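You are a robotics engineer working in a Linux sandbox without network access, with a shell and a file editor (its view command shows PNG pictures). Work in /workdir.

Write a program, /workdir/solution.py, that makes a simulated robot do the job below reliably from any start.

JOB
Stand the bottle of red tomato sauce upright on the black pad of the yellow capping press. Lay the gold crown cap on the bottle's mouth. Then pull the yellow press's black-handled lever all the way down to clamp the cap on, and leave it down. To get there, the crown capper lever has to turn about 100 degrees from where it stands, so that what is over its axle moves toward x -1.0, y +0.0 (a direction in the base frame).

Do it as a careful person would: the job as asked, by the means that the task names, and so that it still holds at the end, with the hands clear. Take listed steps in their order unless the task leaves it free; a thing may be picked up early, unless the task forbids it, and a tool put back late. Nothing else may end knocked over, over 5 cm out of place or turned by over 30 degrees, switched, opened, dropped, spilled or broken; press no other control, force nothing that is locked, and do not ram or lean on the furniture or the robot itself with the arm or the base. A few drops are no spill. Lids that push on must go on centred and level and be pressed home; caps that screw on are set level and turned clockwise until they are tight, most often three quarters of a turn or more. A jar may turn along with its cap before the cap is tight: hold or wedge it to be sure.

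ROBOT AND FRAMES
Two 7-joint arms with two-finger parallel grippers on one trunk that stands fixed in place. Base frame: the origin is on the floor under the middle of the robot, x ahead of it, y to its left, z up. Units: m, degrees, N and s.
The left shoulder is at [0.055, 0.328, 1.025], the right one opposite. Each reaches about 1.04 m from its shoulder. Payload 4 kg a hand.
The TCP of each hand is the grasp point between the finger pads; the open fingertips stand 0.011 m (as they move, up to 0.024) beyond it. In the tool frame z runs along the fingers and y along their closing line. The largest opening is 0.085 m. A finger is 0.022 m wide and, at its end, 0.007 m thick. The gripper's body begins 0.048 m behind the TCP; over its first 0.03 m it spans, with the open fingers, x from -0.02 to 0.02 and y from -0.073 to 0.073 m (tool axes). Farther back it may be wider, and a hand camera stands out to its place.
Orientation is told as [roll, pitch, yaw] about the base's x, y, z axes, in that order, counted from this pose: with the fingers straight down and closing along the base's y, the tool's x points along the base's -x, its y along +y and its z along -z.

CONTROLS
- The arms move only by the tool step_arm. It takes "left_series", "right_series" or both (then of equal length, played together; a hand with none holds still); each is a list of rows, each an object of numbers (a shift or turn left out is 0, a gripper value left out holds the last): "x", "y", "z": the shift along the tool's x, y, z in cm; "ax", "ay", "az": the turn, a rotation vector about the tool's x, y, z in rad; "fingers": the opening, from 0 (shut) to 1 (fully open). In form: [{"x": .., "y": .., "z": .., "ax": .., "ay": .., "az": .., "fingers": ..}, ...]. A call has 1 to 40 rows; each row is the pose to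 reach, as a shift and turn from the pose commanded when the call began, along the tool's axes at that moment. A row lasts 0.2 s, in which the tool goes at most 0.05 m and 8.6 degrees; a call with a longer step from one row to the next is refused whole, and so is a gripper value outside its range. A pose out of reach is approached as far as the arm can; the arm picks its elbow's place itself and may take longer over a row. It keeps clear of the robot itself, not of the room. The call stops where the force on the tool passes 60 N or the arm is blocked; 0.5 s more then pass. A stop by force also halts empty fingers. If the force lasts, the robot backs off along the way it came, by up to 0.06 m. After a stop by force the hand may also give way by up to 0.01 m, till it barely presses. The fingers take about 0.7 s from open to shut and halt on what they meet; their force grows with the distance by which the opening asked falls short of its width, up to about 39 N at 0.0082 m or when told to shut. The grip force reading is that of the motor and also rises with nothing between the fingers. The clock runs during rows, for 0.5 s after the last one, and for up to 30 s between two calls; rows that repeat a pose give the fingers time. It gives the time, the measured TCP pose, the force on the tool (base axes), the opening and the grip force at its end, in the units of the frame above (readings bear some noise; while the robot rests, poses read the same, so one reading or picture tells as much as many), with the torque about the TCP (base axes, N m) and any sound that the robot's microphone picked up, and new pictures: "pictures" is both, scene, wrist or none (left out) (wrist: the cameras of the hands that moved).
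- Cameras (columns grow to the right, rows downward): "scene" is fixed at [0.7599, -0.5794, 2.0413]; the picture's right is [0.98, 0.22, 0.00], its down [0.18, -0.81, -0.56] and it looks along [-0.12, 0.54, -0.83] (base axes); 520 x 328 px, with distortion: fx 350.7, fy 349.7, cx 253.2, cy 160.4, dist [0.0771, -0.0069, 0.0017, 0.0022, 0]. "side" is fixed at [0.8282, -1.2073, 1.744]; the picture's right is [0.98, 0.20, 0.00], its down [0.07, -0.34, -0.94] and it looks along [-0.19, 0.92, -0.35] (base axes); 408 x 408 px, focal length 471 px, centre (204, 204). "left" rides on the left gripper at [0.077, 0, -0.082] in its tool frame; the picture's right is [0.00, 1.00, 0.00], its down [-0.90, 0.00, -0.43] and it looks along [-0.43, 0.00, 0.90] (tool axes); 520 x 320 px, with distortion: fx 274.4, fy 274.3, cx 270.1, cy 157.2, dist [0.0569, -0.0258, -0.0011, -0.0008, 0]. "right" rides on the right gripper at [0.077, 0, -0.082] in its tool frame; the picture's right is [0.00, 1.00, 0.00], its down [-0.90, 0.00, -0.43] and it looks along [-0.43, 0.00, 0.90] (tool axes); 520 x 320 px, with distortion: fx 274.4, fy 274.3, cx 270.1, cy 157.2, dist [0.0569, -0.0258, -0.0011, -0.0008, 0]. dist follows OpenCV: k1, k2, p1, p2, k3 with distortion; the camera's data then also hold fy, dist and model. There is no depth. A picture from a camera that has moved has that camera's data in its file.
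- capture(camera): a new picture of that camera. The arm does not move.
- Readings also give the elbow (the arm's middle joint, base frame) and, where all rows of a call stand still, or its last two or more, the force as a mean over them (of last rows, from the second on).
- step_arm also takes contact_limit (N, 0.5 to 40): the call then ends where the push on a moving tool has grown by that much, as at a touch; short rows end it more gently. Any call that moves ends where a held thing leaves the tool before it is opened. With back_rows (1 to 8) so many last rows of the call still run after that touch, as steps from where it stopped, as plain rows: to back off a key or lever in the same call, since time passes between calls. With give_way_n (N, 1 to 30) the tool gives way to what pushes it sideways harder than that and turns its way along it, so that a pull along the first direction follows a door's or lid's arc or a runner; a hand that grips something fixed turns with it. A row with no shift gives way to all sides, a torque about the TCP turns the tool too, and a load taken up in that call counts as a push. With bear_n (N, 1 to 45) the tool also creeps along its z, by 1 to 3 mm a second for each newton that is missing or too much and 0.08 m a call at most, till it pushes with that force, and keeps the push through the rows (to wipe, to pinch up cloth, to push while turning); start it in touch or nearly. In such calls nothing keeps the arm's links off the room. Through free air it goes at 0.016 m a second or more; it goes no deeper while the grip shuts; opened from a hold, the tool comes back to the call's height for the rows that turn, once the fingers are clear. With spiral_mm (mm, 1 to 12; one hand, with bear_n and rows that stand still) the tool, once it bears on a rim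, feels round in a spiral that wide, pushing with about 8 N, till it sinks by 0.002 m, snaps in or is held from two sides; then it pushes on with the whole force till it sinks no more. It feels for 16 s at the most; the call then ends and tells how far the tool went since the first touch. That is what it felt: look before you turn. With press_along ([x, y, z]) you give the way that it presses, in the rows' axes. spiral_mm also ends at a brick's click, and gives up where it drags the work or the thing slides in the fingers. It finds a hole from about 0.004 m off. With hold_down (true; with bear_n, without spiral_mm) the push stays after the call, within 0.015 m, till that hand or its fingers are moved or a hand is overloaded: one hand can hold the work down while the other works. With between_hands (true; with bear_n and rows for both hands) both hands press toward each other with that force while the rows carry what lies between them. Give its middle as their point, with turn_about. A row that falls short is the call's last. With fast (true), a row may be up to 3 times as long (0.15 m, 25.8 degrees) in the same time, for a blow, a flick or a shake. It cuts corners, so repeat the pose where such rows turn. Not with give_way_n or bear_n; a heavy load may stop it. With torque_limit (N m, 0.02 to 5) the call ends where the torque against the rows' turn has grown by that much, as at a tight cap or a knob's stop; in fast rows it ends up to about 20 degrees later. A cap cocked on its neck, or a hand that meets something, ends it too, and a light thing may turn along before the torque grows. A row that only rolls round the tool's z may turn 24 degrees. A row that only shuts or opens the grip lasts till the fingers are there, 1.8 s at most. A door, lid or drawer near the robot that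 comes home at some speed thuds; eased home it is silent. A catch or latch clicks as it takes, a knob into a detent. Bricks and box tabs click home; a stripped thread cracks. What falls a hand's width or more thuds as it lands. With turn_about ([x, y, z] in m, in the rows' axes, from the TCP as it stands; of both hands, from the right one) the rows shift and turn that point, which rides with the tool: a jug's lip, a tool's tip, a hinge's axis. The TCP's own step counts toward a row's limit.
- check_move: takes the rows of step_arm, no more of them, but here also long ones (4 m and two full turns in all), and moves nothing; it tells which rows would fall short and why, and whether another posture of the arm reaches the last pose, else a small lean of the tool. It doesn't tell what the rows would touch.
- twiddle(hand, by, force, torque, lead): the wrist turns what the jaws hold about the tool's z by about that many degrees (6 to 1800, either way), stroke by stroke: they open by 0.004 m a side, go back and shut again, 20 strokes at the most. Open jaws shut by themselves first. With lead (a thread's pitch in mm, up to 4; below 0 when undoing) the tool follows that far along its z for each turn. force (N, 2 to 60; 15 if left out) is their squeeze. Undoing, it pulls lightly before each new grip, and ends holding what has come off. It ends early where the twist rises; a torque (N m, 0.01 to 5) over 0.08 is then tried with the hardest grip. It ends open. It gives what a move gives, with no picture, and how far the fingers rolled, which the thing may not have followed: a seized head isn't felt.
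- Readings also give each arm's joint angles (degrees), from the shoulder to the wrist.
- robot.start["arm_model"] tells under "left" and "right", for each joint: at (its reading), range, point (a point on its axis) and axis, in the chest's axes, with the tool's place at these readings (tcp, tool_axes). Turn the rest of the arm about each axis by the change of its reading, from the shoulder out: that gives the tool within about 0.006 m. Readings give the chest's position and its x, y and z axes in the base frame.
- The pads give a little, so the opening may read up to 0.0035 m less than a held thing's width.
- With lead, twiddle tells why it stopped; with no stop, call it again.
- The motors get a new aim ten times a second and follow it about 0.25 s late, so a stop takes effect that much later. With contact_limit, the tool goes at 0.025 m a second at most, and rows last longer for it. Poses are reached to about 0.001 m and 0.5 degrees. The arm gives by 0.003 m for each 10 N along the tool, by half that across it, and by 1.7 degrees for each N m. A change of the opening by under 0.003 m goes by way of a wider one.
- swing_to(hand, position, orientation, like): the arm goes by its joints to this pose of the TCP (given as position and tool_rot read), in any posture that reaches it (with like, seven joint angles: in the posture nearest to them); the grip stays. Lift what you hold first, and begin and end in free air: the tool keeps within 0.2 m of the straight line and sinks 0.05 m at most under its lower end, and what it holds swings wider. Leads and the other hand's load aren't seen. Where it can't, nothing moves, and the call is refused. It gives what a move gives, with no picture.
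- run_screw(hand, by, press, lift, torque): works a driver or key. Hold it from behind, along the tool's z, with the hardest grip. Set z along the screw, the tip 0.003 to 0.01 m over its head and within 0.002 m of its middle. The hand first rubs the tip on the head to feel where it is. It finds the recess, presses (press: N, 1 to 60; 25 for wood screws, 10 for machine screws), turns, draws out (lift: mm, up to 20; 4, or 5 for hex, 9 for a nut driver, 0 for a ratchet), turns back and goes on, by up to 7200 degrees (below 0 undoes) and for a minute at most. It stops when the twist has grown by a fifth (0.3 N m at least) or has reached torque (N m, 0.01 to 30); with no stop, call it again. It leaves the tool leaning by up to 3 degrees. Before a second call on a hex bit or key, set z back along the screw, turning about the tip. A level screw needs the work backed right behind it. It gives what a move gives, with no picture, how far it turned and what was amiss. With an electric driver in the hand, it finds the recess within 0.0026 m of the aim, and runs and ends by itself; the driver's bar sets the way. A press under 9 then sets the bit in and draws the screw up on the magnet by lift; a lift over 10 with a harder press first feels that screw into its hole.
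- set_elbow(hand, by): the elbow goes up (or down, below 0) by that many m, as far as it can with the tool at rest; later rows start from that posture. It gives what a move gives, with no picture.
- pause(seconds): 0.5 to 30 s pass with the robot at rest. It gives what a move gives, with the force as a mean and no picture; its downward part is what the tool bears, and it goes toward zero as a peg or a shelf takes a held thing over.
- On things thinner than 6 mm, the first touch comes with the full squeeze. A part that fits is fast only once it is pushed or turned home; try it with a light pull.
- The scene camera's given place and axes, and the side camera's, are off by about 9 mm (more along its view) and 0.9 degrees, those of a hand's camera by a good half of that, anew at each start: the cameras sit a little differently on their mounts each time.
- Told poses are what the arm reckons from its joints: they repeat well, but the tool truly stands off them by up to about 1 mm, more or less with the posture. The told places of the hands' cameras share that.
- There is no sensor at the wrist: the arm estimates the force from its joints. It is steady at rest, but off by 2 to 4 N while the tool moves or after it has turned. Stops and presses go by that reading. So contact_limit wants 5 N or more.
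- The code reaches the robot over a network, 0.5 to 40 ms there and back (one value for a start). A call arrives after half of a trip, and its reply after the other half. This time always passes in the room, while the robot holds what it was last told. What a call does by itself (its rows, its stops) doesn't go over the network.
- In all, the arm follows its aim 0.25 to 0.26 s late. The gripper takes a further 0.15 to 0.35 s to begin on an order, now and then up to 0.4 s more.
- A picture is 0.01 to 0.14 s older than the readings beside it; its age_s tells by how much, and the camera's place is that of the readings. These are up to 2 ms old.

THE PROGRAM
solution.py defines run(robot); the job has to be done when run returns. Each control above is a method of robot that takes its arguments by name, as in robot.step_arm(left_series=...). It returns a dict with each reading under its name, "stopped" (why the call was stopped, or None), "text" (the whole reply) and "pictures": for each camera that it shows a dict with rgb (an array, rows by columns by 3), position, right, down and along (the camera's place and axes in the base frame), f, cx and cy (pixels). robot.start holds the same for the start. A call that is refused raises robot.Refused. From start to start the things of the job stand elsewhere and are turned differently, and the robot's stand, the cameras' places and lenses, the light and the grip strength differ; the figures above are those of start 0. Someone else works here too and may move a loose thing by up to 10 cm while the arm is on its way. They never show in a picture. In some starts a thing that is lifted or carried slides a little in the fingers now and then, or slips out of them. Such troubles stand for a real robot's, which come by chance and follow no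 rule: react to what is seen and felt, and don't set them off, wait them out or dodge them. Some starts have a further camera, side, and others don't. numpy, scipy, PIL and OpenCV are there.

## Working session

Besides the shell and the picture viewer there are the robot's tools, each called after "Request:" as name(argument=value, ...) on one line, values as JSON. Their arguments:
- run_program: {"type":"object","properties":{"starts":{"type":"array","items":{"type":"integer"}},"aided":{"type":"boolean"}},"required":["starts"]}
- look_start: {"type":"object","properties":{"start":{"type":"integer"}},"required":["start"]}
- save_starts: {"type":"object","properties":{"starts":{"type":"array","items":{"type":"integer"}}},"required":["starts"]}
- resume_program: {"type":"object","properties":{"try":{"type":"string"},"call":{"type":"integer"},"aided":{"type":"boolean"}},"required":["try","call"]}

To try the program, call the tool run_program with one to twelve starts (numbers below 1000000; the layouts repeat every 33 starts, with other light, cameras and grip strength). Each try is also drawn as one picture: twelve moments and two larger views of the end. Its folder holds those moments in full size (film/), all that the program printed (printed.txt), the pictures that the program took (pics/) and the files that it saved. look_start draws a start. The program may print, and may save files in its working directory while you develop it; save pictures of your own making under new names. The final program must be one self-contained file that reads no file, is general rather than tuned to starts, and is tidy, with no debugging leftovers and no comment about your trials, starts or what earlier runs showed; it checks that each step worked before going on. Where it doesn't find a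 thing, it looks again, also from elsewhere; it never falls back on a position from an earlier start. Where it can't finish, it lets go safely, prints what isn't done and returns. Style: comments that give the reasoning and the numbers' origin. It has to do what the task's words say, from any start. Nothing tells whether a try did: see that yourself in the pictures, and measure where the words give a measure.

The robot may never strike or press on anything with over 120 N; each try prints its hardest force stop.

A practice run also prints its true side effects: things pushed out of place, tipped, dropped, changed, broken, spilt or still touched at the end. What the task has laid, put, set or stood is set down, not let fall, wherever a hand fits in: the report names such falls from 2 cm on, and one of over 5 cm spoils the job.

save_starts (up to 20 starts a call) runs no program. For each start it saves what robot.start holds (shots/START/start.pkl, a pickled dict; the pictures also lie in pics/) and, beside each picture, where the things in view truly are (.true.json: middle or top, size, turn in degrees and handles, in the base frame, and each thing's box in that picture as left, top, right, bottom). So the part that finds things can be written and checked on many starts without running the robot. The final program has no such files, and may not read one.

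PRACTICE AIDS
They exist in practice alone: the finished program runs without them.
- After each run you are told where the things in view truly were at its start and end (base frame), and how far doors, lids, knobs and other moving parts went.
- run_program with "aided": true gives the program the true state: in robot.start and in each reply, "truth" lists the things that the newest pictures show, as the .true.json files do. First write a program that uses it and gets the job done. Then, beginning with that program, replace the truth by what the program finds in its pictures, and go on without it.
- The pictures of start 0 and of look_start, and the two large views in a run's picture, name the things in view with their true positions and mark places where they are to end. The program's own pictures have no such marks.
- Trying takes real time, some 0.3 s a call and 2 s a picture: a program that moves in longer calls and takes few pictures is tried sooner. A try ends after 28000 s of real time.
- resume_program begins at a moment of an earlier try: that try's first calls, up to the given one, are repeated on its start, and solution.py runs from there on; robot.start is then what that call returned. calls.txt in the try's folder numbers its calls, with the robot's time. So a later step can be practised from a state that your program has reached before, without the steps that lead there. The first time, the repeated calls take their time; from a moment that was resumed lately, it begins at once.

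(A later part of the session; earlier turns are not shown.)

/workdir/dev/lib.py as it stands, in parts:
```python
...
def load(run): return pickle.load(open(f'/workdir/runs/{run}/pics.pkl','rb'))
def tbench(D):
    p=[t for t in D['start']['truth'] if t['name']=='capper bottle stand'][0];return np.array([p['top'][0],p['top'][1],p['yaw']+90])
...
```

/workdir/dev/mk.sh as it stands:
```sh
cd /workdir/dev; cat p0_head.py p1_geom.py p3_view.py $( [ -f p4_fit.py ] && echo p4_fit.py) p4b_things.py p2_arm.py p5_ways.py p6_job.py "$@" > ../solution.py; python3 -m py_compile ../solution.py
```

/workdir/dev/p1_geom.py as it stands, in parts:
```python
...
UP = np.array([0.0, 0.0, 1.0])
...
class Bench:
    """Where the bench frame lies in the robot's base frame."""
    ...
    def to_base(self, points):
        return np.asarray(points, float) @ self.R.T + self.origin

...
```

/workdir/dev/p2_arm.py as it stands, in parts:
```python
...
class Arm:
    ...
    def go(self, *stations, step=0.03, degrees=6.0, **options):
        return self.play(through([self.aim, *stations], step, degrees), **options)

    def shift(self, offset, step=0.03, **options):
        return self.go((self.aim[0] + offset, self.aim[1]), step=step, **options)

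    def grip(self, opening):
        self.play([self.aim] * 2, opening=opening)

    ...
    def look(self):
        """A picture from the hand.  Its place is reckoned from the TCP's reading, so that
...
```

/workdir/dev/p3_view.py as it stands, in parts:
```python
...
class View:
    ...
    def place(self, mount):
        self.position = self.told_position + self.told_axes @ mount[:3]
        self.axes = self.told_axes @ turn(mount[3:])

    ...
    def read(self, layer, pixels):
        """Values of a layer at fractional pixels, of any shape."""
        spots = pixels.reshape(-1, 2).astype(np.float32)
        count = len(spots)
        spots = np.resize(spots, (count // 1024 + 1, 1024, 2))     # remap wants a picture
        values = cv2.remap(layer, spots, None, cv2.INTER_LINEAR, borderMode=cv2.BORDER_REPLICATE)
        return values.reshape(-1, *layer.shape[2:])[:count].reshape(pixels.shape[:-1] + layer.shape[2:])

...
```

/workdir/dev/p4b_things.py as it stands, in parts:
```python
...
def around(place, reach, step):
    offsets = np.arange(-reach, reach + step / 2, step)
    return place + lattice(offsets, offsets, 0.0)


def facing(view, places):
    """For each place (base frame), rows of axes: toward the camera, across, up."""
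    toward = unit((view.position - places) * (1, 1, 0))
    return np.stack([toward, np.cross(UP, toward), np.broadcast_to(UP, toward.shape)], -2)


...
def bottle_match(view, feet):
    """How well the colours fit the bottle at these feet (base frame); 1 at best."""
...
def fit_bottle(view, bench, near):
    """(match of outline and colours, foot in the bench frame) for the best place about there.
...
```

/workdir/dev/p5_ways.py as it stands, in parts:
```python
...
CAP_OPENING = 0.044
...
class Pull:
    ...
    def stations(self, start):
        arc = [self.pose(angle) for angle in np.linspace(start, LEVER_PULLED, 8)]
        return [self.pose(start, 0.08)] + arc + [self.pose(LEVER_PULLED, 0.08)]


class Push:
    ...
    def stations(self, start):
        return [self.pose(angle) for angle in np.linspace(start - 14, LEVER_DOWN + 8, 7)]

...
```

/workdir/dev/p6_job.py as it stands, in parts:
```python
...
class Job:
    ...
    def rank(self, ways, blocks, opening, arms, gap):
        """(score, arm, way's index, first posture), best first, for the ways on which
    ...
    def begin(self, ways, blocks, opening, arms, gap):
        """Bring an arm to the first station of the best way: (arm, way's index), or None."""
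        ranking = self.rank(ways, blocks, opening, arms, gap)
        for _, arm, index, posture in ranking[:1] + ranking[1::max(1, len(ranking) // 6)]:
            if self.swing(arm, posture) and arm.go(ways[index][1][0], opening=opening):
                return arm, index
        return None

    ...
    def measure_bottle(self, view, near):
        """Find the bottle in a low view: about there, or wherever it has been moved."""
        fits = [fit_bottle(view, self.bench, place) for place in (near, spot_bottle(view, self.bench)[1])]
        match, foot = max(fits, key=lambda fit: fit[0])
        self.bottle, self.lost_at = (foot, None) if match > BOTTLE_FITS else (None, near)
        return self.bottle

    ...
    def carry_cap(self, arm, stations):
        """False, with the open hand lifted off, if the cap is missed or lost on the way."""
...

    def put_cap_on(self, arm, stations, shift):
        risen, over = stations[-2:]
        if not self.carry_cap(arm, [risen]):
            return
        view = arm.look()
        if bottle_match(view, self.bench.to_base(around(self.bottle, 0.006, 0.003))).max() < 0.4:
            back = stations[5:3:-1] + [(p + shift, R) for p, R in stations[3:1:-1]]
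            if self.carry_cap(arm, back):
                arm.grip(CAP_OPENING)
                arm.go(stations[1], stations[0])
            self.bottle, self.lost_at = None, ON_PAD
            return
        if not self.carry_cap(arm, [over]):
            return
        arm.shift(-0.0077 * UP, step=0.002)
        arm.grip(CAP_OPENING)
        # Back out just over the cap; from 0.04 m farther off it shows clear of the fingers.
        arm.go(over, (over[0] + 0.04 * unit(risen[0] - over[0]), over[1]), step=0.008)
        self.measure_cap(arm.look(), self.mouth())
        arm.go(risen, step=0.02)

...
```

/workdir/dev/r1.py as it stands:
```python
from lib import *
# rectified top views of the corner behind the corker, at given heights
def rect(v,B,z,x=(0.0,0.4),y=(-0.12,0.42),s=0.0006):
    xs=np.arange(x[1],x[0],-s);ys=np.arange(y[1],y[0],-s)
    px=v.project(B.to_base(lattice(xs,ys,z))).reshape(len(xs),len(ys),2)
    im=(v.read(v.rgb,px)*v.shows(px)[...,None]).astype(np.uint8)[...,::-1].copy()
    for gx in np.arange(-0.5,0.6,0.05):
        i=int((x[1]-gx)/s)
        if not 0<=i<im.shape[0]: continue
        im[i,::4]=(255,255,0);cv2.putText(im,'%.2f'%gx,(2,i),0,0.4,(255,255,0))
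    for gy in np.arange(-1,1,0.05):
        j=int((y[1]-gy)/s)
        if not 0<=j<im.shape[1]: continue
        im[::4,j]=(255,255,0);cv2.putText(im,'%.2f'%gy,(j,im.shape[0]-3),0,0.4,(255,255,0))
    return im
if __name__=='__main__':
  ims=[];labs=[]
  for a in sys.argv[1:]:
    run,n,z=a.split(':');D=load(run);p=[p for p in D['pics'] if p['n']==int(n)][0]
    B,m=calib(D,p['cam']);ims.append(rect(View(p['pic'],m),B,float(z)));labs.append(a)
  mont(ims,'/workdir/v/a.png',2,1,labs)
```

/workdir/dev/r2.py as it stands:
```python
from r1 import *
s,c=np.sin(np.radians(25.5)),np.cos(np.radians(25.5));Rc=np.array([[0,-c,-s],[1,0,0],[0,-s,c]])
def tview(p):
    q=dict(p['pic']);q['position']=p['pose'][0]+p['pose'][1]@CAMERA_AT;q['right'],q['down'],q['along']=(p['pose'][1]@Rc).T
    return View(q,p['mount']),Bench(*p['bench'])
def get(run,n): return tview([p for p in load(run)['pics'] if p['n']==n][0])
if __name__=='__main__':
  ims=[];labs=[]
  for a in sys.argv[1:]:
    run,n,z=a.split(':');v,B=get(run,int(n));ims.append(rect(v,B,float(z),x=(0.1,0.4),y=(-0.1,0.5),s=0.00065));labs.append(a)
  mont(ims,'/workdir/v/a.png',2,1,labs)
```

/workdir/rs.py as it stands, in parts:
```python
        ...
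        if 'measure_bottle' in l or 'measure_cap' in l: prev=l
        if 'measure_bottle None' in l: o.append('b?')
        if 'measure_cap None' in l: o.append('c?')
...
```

View /workdir/runs/019_start31/film.png

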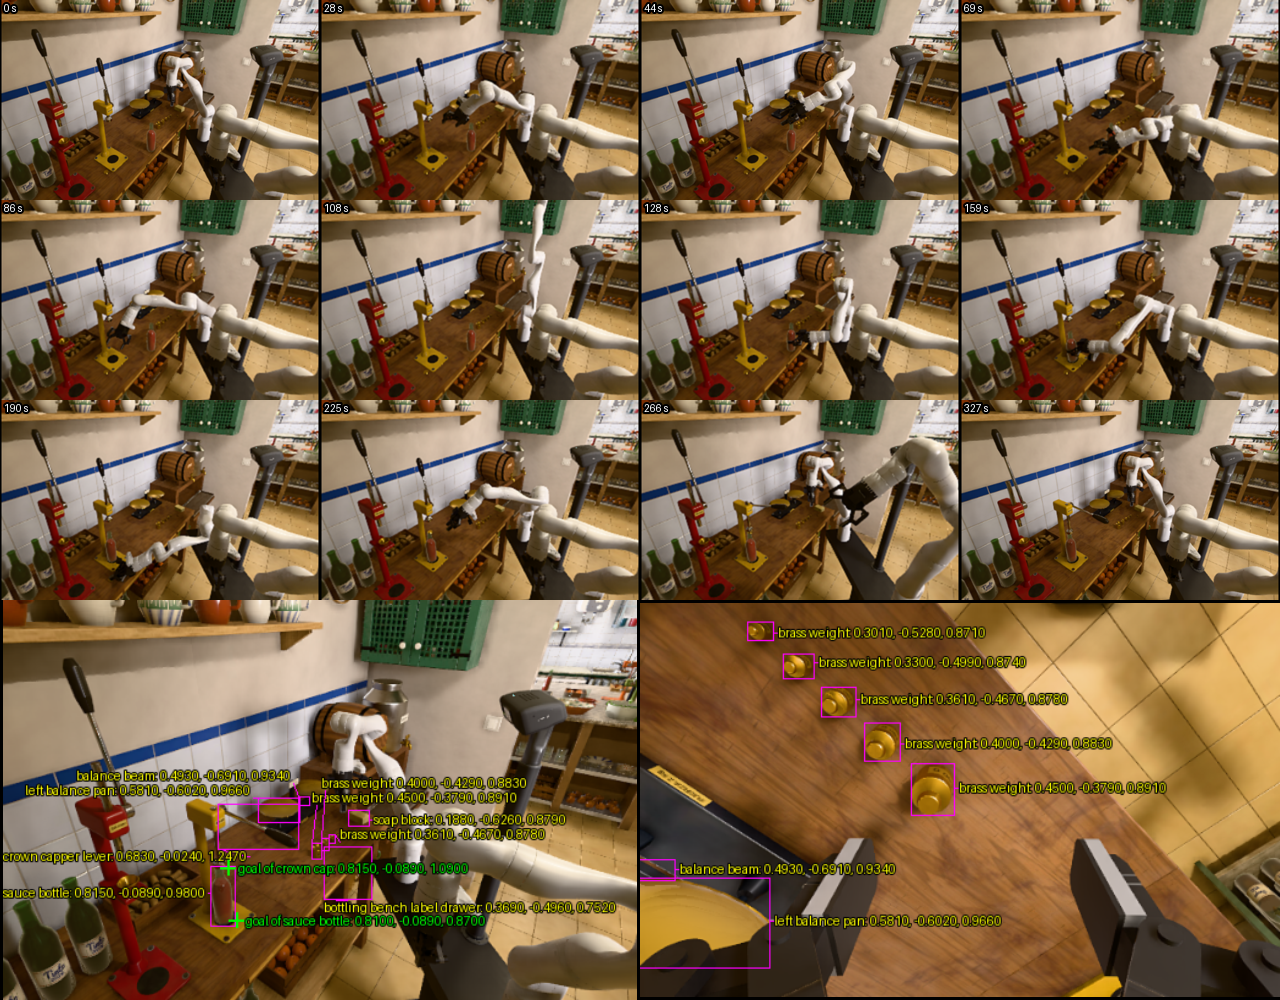

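```bash
cd /workdir/dev; grep -v "press_edges\|force" ../runs/019_start23/detail.txt | head -36 | cut -c1-170; echo; grep -v "press_edges\|force" ../runs/019_start24/detail.txt | sed -n '14,60p' | cut -c1-170; cat > c14.py <<'E'
from r2 import *
for run in sorted(os.listdir('../runs')):
    if run[:3] not in('015','016','019'): continue
    D=load(run);TB=Bench(*tbench(D));o=run
    P=[p for p in D['pics'] if 'put_cap_on' in p['tag']]
    for p in P[:1]:
        v,B=tview(p);t=p['truth'].get('sauce bottle')
        if t is None: continue
        m,f=fit_bottle(v,B,np.array([0,0,0.01]));e=B.to_base(f)-t['centre'];ax=facing(v,B.to_base(f))
        print(run,'%.2f'%m,'along,across',(ax@e)[:2]*1e3,'colour %.2f'%bottle_match(v,B.to_base(around(np.array([0,0,0.01]),0.006,0.003))).max())
E
python3 c14.py
```

```text
#17 t=26 calibrate left True [ 1.   0.3 -0.3] n=4 wine [315. 405.  10. 105.]
       spot_bottle 0.96 [ 280. -231.    0.]
       spot_bottle 0.79 [ 256. -244.    0.]
       spot_bottle 0.84 [ 257. -245.    0.]
       spot_bottle 0.28 [ -20. -210.    0.]
       spot_bottle 0.31 [288. -28.   0.]
       spot_bottle 0.28 [-159. -166.    0.]
#25 t=39 begin_work ('left', 98) (0.4s)
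#26 t=39 look_at  (0.5s)
       spot_bottle 0.94 [ 258. -248.    0.]
#26 t=39 search_bottle true [ 271. -250.   -0.] tilt 0 err [-12.7   1.7   0. ] (1.1s)
#43 t=68 calibrate left True [ 0.4  0.1 -0.5] n=8 wine [308. 405.   8. 105.]
#49 t=80 begin_work ('left', 232) (3.7s)
       spot_bottle 0.92 [ 275. -251.    0.]
       fit_bottle 0.85
       fit_bottle 0.85
#50 t=80 measure_bottle [ 276.3 -248.7    0. ] true [ 271. -250.   -0.] tilt 0 err [5.3 1.3 0. ] (0.1s)
#51 t=80 approach None (0.1s)
#53 t=84 begin_work ('left', 232) (1.9s)
       spot_bottle 0.93 [ 270. -250.    0.]
       fit_bottle 0.83
       fit_bottle 0.83
#54 t=84 measure_bottle [ 276.3 -248.3    0. ] true [ 271. -250.   -0.] tilt 0 err [5.3 1.7 0. ] (0.2s)
       spot_bottle 0.92 [ 292. -256.    0.]
       fit_bottle 0.71
       fit_bottle 0.71
#56 t=86 measure_bottle [ 275.8 -248.     0. ] true [ 271. -250.   -0.] tilt 0 err [4.8 2.  0. ] (0.2s)
#57 t=89 approach [-0.4  0.8  0. ] (0.3s)
       grip 0.0605
       spot_bottle 0.91 [-2. -1. 10.]
       fit_bottle 0.76
       fit_bottle 0.76
#97 t=138 measure_bottle [-0.8 -0.6 10. ] true [-3. -2. 10.] tilt 0 err [2.2 1.4 0. ] (0.1s)
#97 t=138 carry_bottle  (0.3s)
       cap_spots 0.41[70. 92.] 0.40[62. 56.] 0.29[102. -36.]
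       cap_spots 

       spot_bottle 0.94 [-159. -305.    0.]
       fit_bottle 0.70
       fit_bottle 0.69
#49 t=75 measure_bottle [-153.  -305.1    0. ] true [-153. -306.   -0.] tilt 0 err [0.  0.9 0. ] (0.2s)
       spot_bottle 0.97 [-147. -295.    0.]
       fit_bottle 0.66
       fit_bottle 0.67
#51 t=77 measure_bottle [-153.1 -306.1    0. ] true [-153. -306.   -0.] tilt 0 err [-0.1 -0.1  0. ] (0.2s)
#52 t=79 approach [-1.   1.4  0. ] (0.4s)
       grip 0.0616
       spot_bottle 0.98 [-15.  -9.  10.]
       fit_bottle 0.69
       fit_bottle 0.68
#87 t=119 measure_bottle [ 0.9  2.4 10. ] true [ 1.  1. 10.] tilt 0 err [-0.1  1.4  0. ] (0.2s)
#87 t=119 carry_bottle  (0.3s)
#89 t=122 begin_work ('right', 28) (0.7s)
       spot_bottle 0.96 [-7.  1. 10.]
       fit_bottle 0.67
       fit_bottle 0.68
#90 t=122 measure_bottle [ 1.2  2.  10. ] true [ 1.  1. 10.] tilt 0 err [0.2 1.  0. ] (0.2s)
       spot_bottle 0.97 [ 2.  8. 10.]
       fit_bottle 0.69
       fit_bottle 0.70
#92 t=125 measure_bottle [ 0.2  1.2 10. ] true [ 1.  1. 10.] tilt 0 err [-0.8  0.2  0. ] (0.1s)
#93 t=127 approach [-0.7 -1.1  0. ] (0.3s)
       grip 0.0616
       spot_bottle 0.99 [-6. -1. 10.]
       fit_bottle 0.72
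       fit_bottle 0.72
#106 t=143 measure_bottle [ 0.8  0.8 10. ] true [ 0.  0. 10.] tilt 0 err [0.8 0.8 0. ] (0.1s)
#106 t=143 carry_bottle  (0.2s)
       cap_spots 0.52[202. 316.] 0.38[274. 400.] 0.31[-54.  28.]
       cap_spots 0.37[-14. -56.] 0.37[42. 48.] 0.31[198. 292.]
       cap_spots 0.28[-106.  292.] 0.25[334. 552.] 0.24[186. 300.]
       cap_spots 0.47[-106.  288.] 0.43[182. 392.] 0.32[218. 452.]
       cap_spots 0.56[-106.  288.] 0.37[182. 392.] 0.30[218. 452.]
       cap_spots 0.45[-106.  288.] 0.38[182. 484.] 0.26[250. 352.]
#112 t=152 begin_work ('right', 152) (0.5s)
#113 t=152 look_at  (0.6s)
       fit_cap 0.71 [-104.4  289.4   -1.4] 
       fit_cap 0.39 [-104.7  285.6   -0.8] F
#113 t=152 measure_cap [-104.4  289.4    0. ]  true [-105.  289.    0.] tilt 0 err [ 0.6  0.4 -0. ] (0.0s)
#115 t=157 begin_work ('right', 148) (1.7s)
       fit_cap 0.70 [-105.   289.1   -0.2] 
       fit_cap 0.44 [-106.1  286.2   -0.3] F
#116 t=157 measure_cap [-105.   289.1    0. ]  true [-105.  289.    0.] tilt 0 err [-0.   0.1 -0. ] (0.0s)
       fit_cap 0.72 [-105.2  289.5   -0.7] 
015_start1 0.67 along,across [6.38 0.45] colour 0.88
015_start2 0.50 along,across [24.02  0.66] colour 0.57
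015_start3 0.43 along,across [28.9  -0.13] colour 0.56
015_start4 0.62 along,across [13.23  0.32] colour 0.79
015_start5 0.57 along,across [-1.88 -2.39] colour 0.94
015_start6 0.62 along,across [4.64 0.81] colour 0.87
015_start7 0.45 along,across [21.68 -0.75] colour 0.65
015_start8 0.50 along,across [27.05  0.99] colour 0.66
016_start11 0.54 along,across [17.16 -3.57] colour 0.85
016_start12 0.50 along,across [30.41  0.4 ] colour 0.79
016_start13 0.58 along,across [16.08 -1.73] colour 0.75
016_start14 0.57 along,across [15.39 -0.32] colour 0.87
016_start15 0.45 along,across [22.61 -0.12] colour 0.62
016_start17 0.51 along,across [17.84  0.62] colour 0.73
016_start18 0.57 along,across [ 7.04 -0.79] colour 0.87
016_start19 0.53 along,across [19.67 -0.07] colour 0.75
016_start20 0.56 along,across [18.64  0.57] colour 0.72
016_start9 0.60 along,across [-2.89 -1.04] colour 0.80
019_start10 0.62 along,across [17.49  0.55] colour 0.88
019_start16 0.53 along,across [ 2.51 -0.34] colour 0.80
019_start21 0.51 along,across [ 5.58 -1.16] colour 0.80
019_start22 0.65 along,across [1.69 0.84] colour 0.96
019_start23 0.58 along,across [12.08 -2.12] colour 0.84
019_start24 0.59 along,across [15.11  1.04] colour 0.87
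019_start25 0.42 along,across [29.98  0.31] colour 0.60
019_start31 0.66 along,across [-3.68 -4.02] colour 0.89
```

```bash
cd /workdir/dev; python3 - <<'E'
s=open('p6_job.py').read()
s=s.replace("""        ranking = self.rank(ways, blocks, opening, arms, gap)
        for _, arm, index, posture in ranking[:1] + ranking[1::max(1, len(ranking) // 6)]:
            if self.swing""","""        ranking = self.rank(ways, blocks, opening, arms, gap)
        for _, arm, index, posture in ranking[:1] + ranking[1::max(1, len(ranking) // 6)]:
            if opening < arm.opening - 0.002:       # the station is clear only for a hand so narrow
                arm.grip(opening)
            if self.swing""")
old=s[s.index("    def put_cap_on("):s.index("        arm.shift(-0.0077 * UP")]
new='''    def put_cap_on(self, arm, stations, shift):
        """Rise beside the bottle and lay the cap on.  A low look on the way up shows whether
        the bottle still stands where it was put; if not, the cap goes back to its place."""
        beside, risen, over = stations[-3:]
        if not self.carry_cap(arm, [(beside[0] + 0.06 * UP, beside[1])]):
            return
        stood = self.bottle
        seen = self.measure_bottle(arm.look(), stood)
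        if seen is None or np.linalg.norm(seen - stood) > 0.005:
            back = stations[5:3:-1] + [(p + shift, R) for p, R in stations[3:1:-1]]
            if self.carry_cap(arm, back):
                arm.grip(CAP_OPENING)
                arm.go(stations[1], stations[0])
            self.bottle, self.lost_at = None, stood
            return
        self.bottle = stood
        if not self.carry_cap(arm, [risen, over]):
            return
'''
s=s.replace(old,new)
open('p6_job.py','w').write(s)
E
sed -i "s/        if 'measure_bottle None' in l: o.append('b?')/        if 'measure_bottle None' in l: o.append('b?')\n        if 'measure_bottle' in l and 'carry_cap True' in ' '.join(L[i-5:i]): o.append('chk'+(re.search(r'err (\\\\[.*?\\\\])',l) or ['',''])[1])/" ../rs.py; grep -n chk ../rs.py; sh mk.sh dev_log.py dev_run.py
```

```text
14:        if 'measure_bottle' in l and 'carry_cap True' in ' '.join(L[i-5:i]): o.append('chk'+(re.search(r'err (\[.*?\])',l) or ['',''])[1])
```

Request:
run_program(starts=[26,27,28,29,30,32,58,64], aided=true)

```text
start 26: the program ran to its end; ended at 329 s after 186 calls; force stops 0; side effects: none; picture: runs/020_start26/film.png
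truly, at the start (base frame, m): sauce bottle middle [0.843, -0.311, 0.97], turned 123.0 degrees; capper bottle stand top [0.81, -0.089, 0.87], turned -135.0 degrees; crown cap middle [0.875, 0.177, 0.863], turned 86.0 degrees; first sauce bottle mouth top [0.843, -0.311, 1.08], turned 123.0 degrees; crown capper lever middle [0.817, -0.158, 1.407], turned to 0.0 degrees (shut 0.0, open 105.0); brass weight middle [0.45, -0.379, 0.891], turned -135.0 degrees; brass weight middle [0.4, -0.429, 0.883], turned -135.0 degrees; brass weight middle [0.361, -0.467, 0.878], turned -135.0 degrees; brass weight middle [0.33, -0.499, 0.874], turned -135.0 degrees; brass weight middle [0.301, -0.528, 0.871], turned -135.0 degrees; left balance pan middle [0.581, -0.602, 0.966], slid to 0.0 (shut 0.0, open 0.02); bottling bench label drawer middle [0.369, -0.496, 0.752], slid to 0.0 (shut 0.0, open 0.234); balance beam middle [0.493, -0.691, 0.934], turned to 0.0 degrees (shut 0.0, open 8.0); soap block middle [0.188, -0.626, 0.879], turned -55.0 degrees
truly, at the end (base frame, m): sauce bottle middle [0.809, -0.087, 0.98], turned 127.0 degrees; capper bottle stand top [0.81, -0.089, 0.87], turned -135.0 degrees; crown cap middle [6.47, 47.836, -99.997], turned 91.0 degrees; first sauce bottle mouth top [0.809, -0.087, 1.09], turned 127.0 degrees; crown capper lever middle [0.683, -0.024, 1.247], turned to 103.2 degrees (shut 0.0, open 105.0); brass weight middle [0.45, -0.379, 0.891], turned -135.0 degrees; brass weight middle [0.4, -0.429, 0.883], turned -135.0 degrees; brass weight middle [0.361, -0.467, 0.878], turned -135.0 degrees; brass weight middle [0.33, -0.499, 0.874], turned -135.0 degrees; brass weight middle [0.301, -0.528, 0.871], turned -135.0 degrees; left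 balance pan middle [0.581, -0.602, 0.966], slid to 0.0 (shut 0.0, open 0.02); bottling bench label drawer middle [0.369, -0.496, 0.752], slid to 0.0 (shut 0.0, open 0.234); balance beam middle [0.493, -0.691, 0.934], turned to 0.0 degrees (shut 0.0, open 8.0); soap block middle [0.188, -0.626, 0.879], turned -55.0 degrees
truly, parts that move: crown capper lever turns from 0 (shut) to 105 (open) degrees: 0 at the start, 0 to 103.3 on the way, 103.2 at the end; left balance pan slides from 0 (shut) to 20 (open) mm: 0 at the start, 0 to 0 on the way, 0 at the end; bottling bench label drawer slides from 0 (shut) to 234 (open) mm: 0 at the start, 0 to 0 on the way, 0 at the end; balance beam turns from 0 (shut) to 8 (open) degrees: 0 at the start, 0 to 0 on the way, 0 at the end; crown capper ram slides from 0 (shut) to 88 (open) mm: 0 at the start, 0 to 86.5 on the way, 86.5 at the end; bottle corker ram slides from 0 (shut) to 100 (open) mm: 0 at the start, 0 to 0 on the way, 0 at the end; bottling bench cap drawer slides from 0 (shut) to 234 (open) mm: 0 at the start, 0 to 0 on the way, 0 at the end; bottle corker lever turns from 0 (shut) to 105 (open) degrees: 0 at the start, 0 to 0 on the way, 0 at the end
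   REFUSED swing_to lay_cap/begin_work/cal/calibrate/begin/swing/swing it found no way there; nothing moved
calls 186 cpu 12

start 27: the program ran to its end; ended at 244 s after 156 calls; force stops 0; side effects: none; picture: runs/020_start27/film.png
truly, at the start (base frame, m): sauce bottle middle [0.266, -0.667, 0.97], turned 4.0 degrees; capper bottle stand top [0.61, -0.636, 0.87], turned 180.0 degrees; crown cap middle [0.76, -0.556, 0.863], turned -157.0 degrees; first sauce bottle mouth top [0.266, -0.667, 1.08], turned 4.0 degrees; crown capper lever middle [0.566, -0.69, 1.407], turned to 0.0 degrees (shut 0.0, open 105.0); brass weight middle [0.15, -0.586, 0.891], turned 180.0 degrees; left balance pan middle [0.085, -0.836, 0.966], slid to 0.0 (shut 0.0, open 0.02); brass weight middle [0.08, -0.586, 0.883], turned -180.0 degrees; brass weight middle [0.025, -0.586, 0.878], turned 180.0 degrees; brass weight middle [-0.02, -0.586, 0.874], turned 180.0 degrees; balance beam middle [-0.04, -0.837, 0.934], turned to 0.0 degrees (shut 0.0, open 8.0); right balance pan middle [-0.165, -0.836, 0.966], slid to 0.0 (shut 0.0, open 0.02); bottling bench label drawer middle [0.01, -0.611, 0.752], slid to 0.0 (shut 0.0, open 0.234)
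truly, at the end (base frame, m): sauce bottle middle [0.611, -0.635, 0.98], turned 33.0 degrees; capper bottle stand top [0.61, -0.636, 0.87], turned 180.0 degrees; crown cap middle [38.5, 29.25, -99.997], turned -168.0 degrees; first sauce bottle mouth top [0.611, -0.635, 1.09], turned 33.0 degrees; crown capper lever middle [0.566, -0.499, 1.247], turned to 103.2 degrees (shut 0.0, open 105.0); left balance pan middle [0.085, -0.836, 0.966], slid to 0.0 (shut 0.0, open 0.02); brass weight middle [0.15, -0.586, 0.891], turned 180.0 degrees; brass weight middle [0.08, -0.586, 0.883], turned -180.0 degrees; brass weight middle [0.025, -0.586, 0.878], turned 180.0 degrees; brass weight middle [-0.02, -0.586, 0.874], turned 180.0 degrees; right balance pan middle [-0.165, -0.836, 0.966], slid to 0.0 (shut 0.0, open 0.02); bottling bench label drawer middle [0.01, -0.611, 0.752], slid to 0.0 (shut 0.0, open 0.234); crown capper ram middle [0.61, -0.636, 1.156], slid to 0.0865 (shut 0.0, open 0.088)
truly, parts that move: crown capper lever turns from 0 (shut) to 105 (open) degrees: 0 at the start, 0 to 103.3 on the way, 103.2 at the end; left balance pan slides from 0 (shut) to 20 (open) mm: 0 at the start, 0 to 0 on the way, 0 at the end; balance beam turns from 0 (shut) to 8 (open) degrees: 0 at the start, 0 to 0 on the way, 0 at the end; right balance pan slides from 0 (shut) to 20 (open) mm: 0 at the start, 0 to 0 on the way, 0 at the end; bottling bench label drawer slides from 0 (shut) to 234 (open) mm: 0 at the start, 0 to 0 on the way, 0 at the end; crown capper ram slides from 0 (shut) to 88 (open) mm: 0 at the start, 0 to 86.6 on the way, 86.5 at the end; bottle corker ram slides from 0 (shut) to 100 (open) mm: 0 at the start, 0 to 0 on the way, 0 at the end; bottling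 bench cap drawer slides from 0 (shut) to 234 (open) mm: 0 at the start, 0 to 0 on the way, 0 at the end
calls 156 cpu 13

start 28: the program ran to its end; ended at 253 s after 155 calls; force stops 0; side effects: none; picture: runs/020_start28/film.png
truly, at the start (base frame, m): sauce bottle middle [0.682, -0.321, 0.97], turned -6.0 degrees; capper bottle stand top [0.81, -0.089, 0.87], turned -135.0 degrees; crown cap middle [0.892, 0.037, 0.863], turned -24.0 degrees; first sauce bottle mouth top [0.682, -0.321, 1.08], turned -6.0 degrees; crown capper lever middle [0.817, -0.158, 1.407], turned to 0.0 degrees (shut 0.0, open 105.0); brass weight middle [0.45, -0.379, 0.891], turned -135.0 degrees; brass weight middle [0.4, -0.429, 0.883], turned -135.0 degrees; brass weight middle [0.361, -0.467, 0.878], turned -135.0 degrees; brass weight middle [0.33, -0.499, 0.874], turned -135.0 degrees; brass weight middle [0.301, -0.528, 0.871], turned -135.0 degrees; left balance pan middle [0.581, -0.602, 0.966], slid to 0.0 (shut 0.0, open 0.02); bottling bench label drawer middle [0.369, -0.496, 0.752], slid to 0.0 (shut 0.0, open 0.234); balance beam middle [0.493, -0.691, 0.934], turned to 0.0 degrees (shut 0.0, open 8.0); soap block middle [0.188, -0.626, 0.879], turned -55.0 degrees
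truly, at the end (base frame, m): sauce bottle middle [0.807, -0.087, 0.98], turned 9.0 degrees; capper bottle stand top [0.81, -0.089, 0.87], turned -135.0 degrees; crown cap middle [6.47, 47.836, -99.997], turned -45.0 degrees; first sauce bottle mouth top [0.807, -0.087, 1.09], turned 9.0 degrees; crown capper lever middle [0.683, -0.024, 1.247], turned to 103.2 degrees (shut 0.0, open 105.0); brass weight middle [0.45, -0.379, 0.891], turned -135.0 degrees; brass weight middle [0.4, -0.429, 0.883], turned -135.0 degrees; brass weight middle [0.361, -0.467, 0.878], turned -135.0 degrees; brass weight middle [0.33, -0.499, 0.874], turned -135.0 degrees; brass weight middle [0.301, -0.528, 0.871], turned -135.0 degrees; left balance pan middle [0.581, -0.602, 0.966], slid to 0.0 (shut 0.0, open 0.02); bottling bench label drawer middle [0.369, -0.496, 0.752], slid to 0.0 (shut 0.0, open 0.234); balance beam middle [0.493, -0.691, 0.934], turned to 0.0 degrees (shut 0.0, open 8.0); soap block middle [0.188, -0.626, 0.879], turned -55.0 degrees
truly, parts that move: crown capper lever turns from 0 (shut) to 105 (open) degrees: 0 at the start, 0 to 103.3 on the way, 103.2 at the end; left balance pan slides from 0 (shut) to 20 (open) mm: 0 at the start, 0 to 0 on the way, 0 at the end; bottling bench label drawer slides from 0 (shut) to 234 (open) mm: 0 at the start, 0 to 0 on the way, 0 at the end; balance beam turns from 0 (shut) to 8 (open) degrees: 0 at the start, 0 to 0 on the way, 0 at the end; crown capper ram slides from 0 (shut) to 88 (open) mm: 0 at the start, 0 to 86.5 on the way, 86.5 at the end; bottle corker ram slides from 0 (shut) to 100 (open) mm: 0 at the start, 0 to 0 on the way, 0 at the end; bottling bench cap drawer slides from 0 (shut) to 234 (open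) mm: 0 at the start, 0 to 0 on the way, 0 at the end; right balance pan slides from 0 (shut) to 20 (open) mm: 0 at the start, 0 to 0 on the way, 0 at the end
calls 155 cpu 11

start 29: the program ran to its end; ended at 252 s after 165 calls; force stops 0; side effects: none; picture: runs/020_start29/film.png
truly, at the start (base frame, m): sauce bottle middle [0.671, -0.197, 0.97], turned -15.0 degrees; capper bottle stand top [0.786, 0.11, 0.87], turned -90.0 degrees; crown cap middle [0.859, 0.216, 0.863], turned -48.0 degrees; first sauce bottle mouth top [0.671, -0.197, 1.08], turned -15.0 degrees; crown capper lever middle [0.84, 0.066, 1.407], turned to 0.0 degrees (shut 0.0, open 105.0); brass weight middle [0.736, -0.35, 0.891], turned -90.0 degrees; brass weight middle [0.736, -0.42, 0.883], turned -90.0 degrees
truly, at the end (base frame, m): sauce bottle middle [0.788, 0.11, 0.98], turned 30.0 degrees; capper bottle stand top [0.786, 0.11, 0.87], turned -90.0 degrees; crown cap middle [-29.1, 38.0, -99.997], turned -80.0 degrees; first sauce bottle mouth top [0.788, 0.11, 1.09], turned 30.0 degrees; crown capper lever middle [0.649, 0.066, 1.247], turned to 103.2 degrees (shut 0.0, open 105.0); brass weight middle [0.736, -0.35, 0.891], turned -90.0 degrees; brass weight middle [0.736, -0.42, 0.883], turned -90.0 degrees
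truly, parts that move: crown capper lever turns from 0 (shut) to 105 (open) degrees: 0 at the start, 0 to 103.3 on the way, 103.2 at the end; crown capper ram slides from 0 (shut) to 88 (open) mm: 0 at the start, 0 to 86.5 on the way, 86.5 at the end; bottle corker ram slides from 0 (shut) to 100 (open) mm: 0 at the start, 0 to 0 on the way, 0 at the end; bottling bench cork drawer slides from 0 (shut) to 234 (open) mm: 0 at the start, 0 to 0 on the way, 0 at the end; bottling bench cap drawer slides from 0 (shut) to 234 (open) mm: 0 at the start, 0 to 0 on the way, 0 at the end; bottle corker lever turns from 0 (shut) to 105 (open) degrees: 0 at the start, 0 to 0 on the way, 0 at the end; bottling bench label drawer slides from 0 (shut) to 234 (open) mm: 0 at the start, 0 to 0 on the way, 0 at the end; left balance pan slides from 0 (shut) to 20 (open) mm: 0 at the start, 0 to 0 on the way, 0 at the end
calls 165 cpu 14

start 30: the program ran to its end; ended at 308 s after 180 calls; force stops 0; side effects: none; picture: runs/020_start30/film.png
truly, at the start (base frame, m): sauce bottle middle [0.89, -0.354, 0.97], turned -45.0 degrees; capper bottle stand top [0.846, -0.054, 0.87], turned -135.0 degrees; crown cap middle [0.943, 0.013, 0.863], turned -171.0 degrees; first sauce bottle mouth top [0.89, -0.354, 1.08], turned -45.0 degrees; crown capper lever middle [0.852, -0.123, 1.407], turned to 0.0 degrees (shut 0.0, open 105.0); brass weight middle [0.436, -0.393, 0.883], turned -135.0 degrees; brass weight middle [0.485, -0.344, 0.891], turned -135.0 degrees; brass weight middle [0.397, -0.432, 0.878], turned -135.0 degrees; brass weight middle [0.365, -0.464, 0.874], turned -135.0 degrees; brass weight middle [0.337, -0.492, 0.871], turned -135.0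 degrees; brass weight middle [0.273, -0.485, 0.868], turned -135.0 degrees; left balance pan middle [0.616, -0.566, 0.966], slid to 0.0 (shut 0.0, open 0.02); soap block middle [0.223, -0.591, 0.879], turned -55.0 degrees; bottling bench label drawer middle [0.404, -0.46, 0.752], slid to 0.0 (shut 0.0, open 0.234); balance beam middle [0.528, -0.655, 0.934], turned to 0.0 degrees (shut 0.0, open 8.0); right balance pan middle [0.439, -0.743, 0.966], slid to 0.0 (shut 0.0, open 0.02)
truly, at the end (base frame, m): sauce bottle middle [0.843, -0.05, 0.98], turned -45.0 degrees; capper bottle stand top [0.846, -0.054, 0.87], turned -135.0 degrees; crown cap middle [6.505, 47.871, -99.997], turned -167.0 degrees; first sauce bottle mouth top [0.843, -0.051, 1.09], turned -45.0 degrees; crown capper lever middle [0.718, 0.012, 1.247], turned to 103.3 degrees (shut 0.0, open 105.0); brass weight middle [0.436, -0.393, 0.883], turned -135.0 degrees; brass weight middle [0.485, -0.344, 0.891], turned -135.0 degrees; brass weight middle [0.397, -0.432, 0.878], turned -135.0 degrees; brass weight middle [0.365, -0.464, 0.874], turned -135.0 degrees; brass weight middle [0.337, -0.492, 0.871], turned -135.0 degrees; brass weight middle [0.273, -0.485, 0.868], turned -135.0 degrees; left balance pan middle [0.616, -0.566, 0.966], slid to 0.0 (shut 0.0, open 0.02); soap block middle [0.223, -0.591, 0.879], turned -55.0 degrees; balance beam middle [0.528, -0.655, 0.934], turned to 0.0 degrees (shut 0.0, open 8.0); right balance pan middle [0.439, -0.743, 0.966], slid to 0.0 (shut 0.0, open 0.02)
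truly, parts that move: crown capper lever turns from 0 (shut) to 105 (open) degrees: 0 at the start, 0 to 103.3 on the way, 103.3 at the end; left balance pan slides from 0 (shut) to 20 (open) mm: 0 at the start, 0 to 0 on the way, 0 at the end; bottling bench label drawer slides from 0 (shut) to 234 (open) mm: 0 at the start, 0 to 0 on the way, 0 at the end; balance beam turns from 0 (shut) to 8 (open) degrees: 0 at the start, 0 to 0 on the way, 0 at the end; right balance pan slides from 0 (shut) to 20 (open) mm: 0 at the start, 0 to 0 on the way, 0 at the end; crown capper ram slides from 0 (shut) to 88 (open) mm: 0 at the start, 0 to 86.5 on the way, 86.5 at the end; bottle corker ram slides from 0 (shut) to 100 (open) mm: 0 at the start, 0 to 0 on the way, 0 at the end; bottling bench cap drawer slides from 0 (shut) to 234 (open) mm: 0 at the start, 0 to 0 on the way, 0 at the end
   REFUSED swing_to lay_cap/begin_work/cal/calibrate/begin/swing/swing it found no way there; nothing moved
calls 180 cpu 11

start 32: the program ran to its end; ended at 291 s after 186 calls; force stops 0; side effects: none; picture: runs/020_start32/film.png
truly, at the start (base frame, m): sauce bottle middle [0.959, -0.098, 0.97], turned -99.0 degrees; capper bottle stand top [0.736, 0.16, 0.87], turned -90.0 degrees; crown cap middle [0.611, 0.224, 0.863], turned 1.0 degrees; first sauce bottle mouth top [0.959, -0.098, 1.08], turned -99.0 degrees; crown capper lever middle [0.79, 0.116, 1.407], turned to 0.0 degrees (shut 0.0, open 105.0); brass weight middle [0.686, -0.3, 0.891], turned -90.0 degrees; brass weight middle [0.686, -0.37, 0.883], turned -90.0 degrees; brass weight middle [0.686, -0.425, 0.878], turned -90.0 degrees; crown capper ram middle [0.736, 0.16, 1.243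], slid to 0.0 (shut 0.0, open 0.088); brass weight middle [0.686, -0.47, 0.874], turned -90.0 degrees; brass weight middle [0.686, -0.51, 0.871], turned -90.0 degrees
truly, at the end (base frame, m): sauce bottle middle [0.736, 0.16, 0.98], turned -34.0 degrees; capper bottle stand top [0.736, 0.16, 0.87], turned -90.0 degrees; crown cap middle [-29.15, 38.05, -99.997], turned -4.0 degrees; first sauce bottle mouth top [0.736, 0.16, 1.09], turned -34.0 degrees; crown capper lever middle [0.599, 0.116, 1.247], turned to 103.2 degrees (shut 0.0, open 105.0); brass weight middle [0.686, -0.3, 0.891], turned -90.0 degrees; brass weight middle [0.686, -0.37, 0.883], turned -90.0 degrees; crown capper ram middle [0.736, 0.16, 1.156], slid to 0.0865 (shut 0.0, open 0.088); brass weight middle [0.686, -0.425, 0.878], turned -90.0 degrees; brass weight middle [0.686, -0.47, 0.874], turned -90.0 degrees; brass weight middle [0.686, -0.51, 0.871], turned -90.0 degrees
truly, parts that move: crown capper lever turns from 0 (shut) to 105 (open) degrees: 0 at the start, 0 to 103.3 on the way, 103.2 at the end; crown capper ram slides from 0 (shut) to 88 (open) mm: 0 at the start, 0 to 86.5 on the way, 86.5 at the end; bottle corker ram slides from 0 (shut) to 100 (open) mm: 0 at the start, 0 to 0 on the way, 0 at the end; bottling bench cork drawer slides from 0 (shut) to 234 (open) mm: 0 at the start, 0 to 0 on the way, 0 at the end; bottling bench cap drawer slides from 0 (shut) to 234 (open) mm: 0 at the start, 0 to 0 on the way, 0 at the end; bottle corker lever turns from 0 (shut) to 105 (open) degrees: 0 at the start, 0 to 0 on the way, 0 at the end; left balance pan slides from 0 (shut) to 20 (open) mm: 0 at the start, 0 to 0 on the way, 0 at the end; bottling bench label drawer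 slides from 0 (shut) to 234 (open) mm: 0 at the start, 0 to 0 on the way, 0 at the end
calls 186 cpu 17

start 58: the program ran to its end; ended at 331 s after 200 calls; force stops 0; side effects: none; picture: runs/020_start58/film.png
truly, at the start (base frame, m): sauce bottle middle [0.716, -0.432, 0.97], turned -147.0 degrees; capper bottle stand top [0.846, -0.054, 0.87], turned -135.0 degrees; crown cap middle [0.914, 0.017, 0.863], turned 13.0 degrees; first sauce bottle mouth top [0.716, -0.432, 1.08], turned -147.0 degrees; crown capper lever middle [0.852, -0.123, 1.407], turned to 0.0 degrees (shut 0.0, open 105.0); brass weight middle [0.436, -0.393, 0.883], turned -135.0 degrees; brass weight middle [0.485, -0.344, 0.891], turned -135.0 degrees; brass weight middle [0.397, -0.432, 0.878], turned -135.0 degrees; brass weight middle [0.365, -0.464, 0.874], turned -135.0 degrees; brass weight middle [0.337, -0.492, 0.871], turned -135.0 degrees; brass weight middle [0.273, -0.485, 0.868], turned -135.0 degrees; left balance pan middle [0.616, -0.566, 0.966], slid to 0.0 (shut 0.0, open 0.02); soap block middle [0.223, -0.591, 0.879], turned -55.0 degrees; bottling bench label drawer middle [0.404, -0.46, 0.752], slid to 0.0 (shut 0.0, open 0.234); balance beam middle [0.528, -0.655, 0.934], turned to 0.0 degrees (shut 0.0, open 8.0); right balance pan middle [0.439, -0.743, 0.966], slid to 0.0 (shut 0.0, open 0.02)
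truly, at the end (base frame, m): sauce bottle middle [0.845, -0.053, 0.98], turned -108.0 degrees; capper bottle stand top [0.846, -0.054, 0.87], turned -135.0 degrees; crown cap middle [6.505, 47.871, -99.997], turned 17.0 degrees; first sauce bottle mouth top [0.845, -0.053, 1.09], turned -108.0 degrees; crown capper lever middle [0.718, 0.012, 1.247], turned to 103.2 degrees (shut 0.0, open 105.0); brass weight middle [0.436, -0.393, 0.883], turned -135.0 degrees; brass weight middle [0.485, -0.344, 0.891], turned -135.0 degrees; brass weight middle [0.397, -0.432, 0.878], turned -135.0 degrees; brass weight middle [0.365, -0.464, 0.874], turned -135.0 degrees; brass weight middle [0.337, -0.492, 0.871], turned -135.0 degrees; brass weight middle [0.273, -0.485, 0.868], turned -135.0 degrees; left balance pan middle [0.616, -0.566, 0.966], slid to 0.0 (shut 0.0, open 0.02); soap block middle [0.223, -0.591, 0.879], turned -55.0 degrees; bottling bench label drawer middle [0.404, -0.46, 0.752], slid to 0.0 (shut 0.0, open 0.234); balance beam middle [0.528, -0.655, 0.934], turned to 0.0 degrees (shut 0.0, open 8.0); right balance pan middle [0.439, -0.743, 0.966], slid to 0.0 (shut 0.0, open 0.02)
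truly, parts that move: crown capper lever turns from 0 (shut) to 105 (open) degrees: 0 at the start, 0 to 103.3 on the way, 103.2 at the end; left balance pan slides from 0 (shut) to 20 (open) mm: 0 at the start, 0 to 0 on the way, 0 at the end; bottling bench label drawer slides from 0 (shut) to 234 (open) mm: 0 at the start, 0 to 0 on the way, 0 at the end; balance beam turns from 0 (shut) to 8 (open) degrees: 0 at the start, 0 to 0 on the way, 0 at the end; right balance pan slides from 0 (shut) to 20 (open) mm: 0 at the start, 0 to 0 on the way, 0 at the end; crown capper ram slides from 0 (shut) to 88 (open) mm: 0 at the start, 0 to 86.5 on the way, 86.5 at the end; bottle corker ram slides from 0 (shut) to 100 (open) mm: 0 at the start, 0 to 0 on the way, 0 at the end; bottling bench cap drawer slides from 0 (shut) to 234 (open) mm: 0 at the start, 0 to 0 on the way, 0 at the end
calls 200 cpu 16

start 64: the program ran to its end; ended at 324 s after 187 calls; force stops 0; side effects: none; picture: runs/020_start64/film.png
truly, at the start (base frame, m): sauce bottle middle [0.548, -0.148, 0.97], turned 28.0 degrees; capper bottle stand top [0.81, -0.089, 0.87], turned -135.0 degrees; crown cap middle [0.849, 0.0, 0.863], turned 127.0 degrees; first sauce bottle mouth top [0.548, -0.148, 1.08], turned 28.0 degrees; crown capper lever middle [0.817, -0.158, 1.407], turned to 0.0 degrees (shut 0.0, open 105.0); brass weight middle [0.45, -0.379, 0.891], turned -135.0 degrees; brass weight middle [0.4, -0.429, 0.883], turned -135.0 degrees; brass weight middle [0.361, -0.467, 0.878], turned -135.0 degrees; brass weight middle [0.33, -0.499, 0.874], turned -135.0 degrees; brass weight middle [0.301, -0.528, 0.871], turned -135.0 degrees; left balance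 pan middle [0.581, -0.602, 0.966], slid to 0.0 (shut 0.0, open 0.02); balance beam middle [0.493, -0.691, 0.934], turned to 0.0 degrees (shut 0.0, open 8.0); soap block middle [0.188, -0.626, 0.879], turned -55.0 degrees
truly, at the end (base frame, m): sauce bottle middle [0.81, -0.088, 0.98], turned 44.0 degrees; capper bottle stand top [0.81, -0.089, 0.87], turned -135.0 degrees; crown cap middle [6.47, 47.836, -99.997], turned 123.0 degrees; first sauce bottle mouth top [0.81, -0.088, 1.09], turned 44.0 degrees; crown capper lever middle [0.683, -0.024, 1.247], turned to 103.2 degrees (shut 0.0, open 105.0); brass weight middle [0.45, -0.379, 0.891], turned -135.0 degrees; brass weight middle [0.4, -0.429, 0.883], turned -135.0 degrees; brass weight middle [0.361, -0.467, 0.878], turned -135.0 degrees; brass weight middle [0.33, -0.499, 0.874], turned -135.0 degrees; brass weight middle [0.301, -0.528, 0.871], turned -135.0 degrees; left balance pan middle [0.581, -0.602, 0.966], slid to 0.0 (shut 0.0, open 0.02); balance beam middle [0.493, -0.691, 0.934], turned to 0.0 degrees (shut 0.0, open 8.0); soap block middle [0.188, -0.626, 0.879], turned -55.0 degrees
truly, parts that move: crown capper lever turns from 0 (shut) to 105 (open) degrees: 0 at the start, 0 to 103.3 on the way, 103.2 at the end; left balance pan slides from 0 (shut) to 20 (open) mm: 0 at the start, 0 to 0 on the way, 0 at the end; balance beam turns from 0 (shut) to 8 (open) degrees: 0 at the start, 0 to 0 on the way, 0 at the end; crown capper ram slides from 0 (shut) to 88 (open) mm: 0 at the start, 0 to 86.5 on the way, 86.5 at the end; bottle corker ram slides from 0 (shut) to 100 (open) mm: 0 at the start, 0 to 0 on the way, 0 at the end; bottle corker lever turns from 0 (shut) to 105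 (open) degrees: 0 at the start, 0 to 0 on the way, 0 at the end; bottling bench cap drawer slides from 0 (shut) to 234 (open) mm: 0 at the start, 0 to 0 on the way, 0 at the end; bottling bench cork drawer slides from 0 (shut) to 234 (open) mm: 0 at the start, 0 to 0 on the way, 0 at the end
calls 187 cpu 21
```

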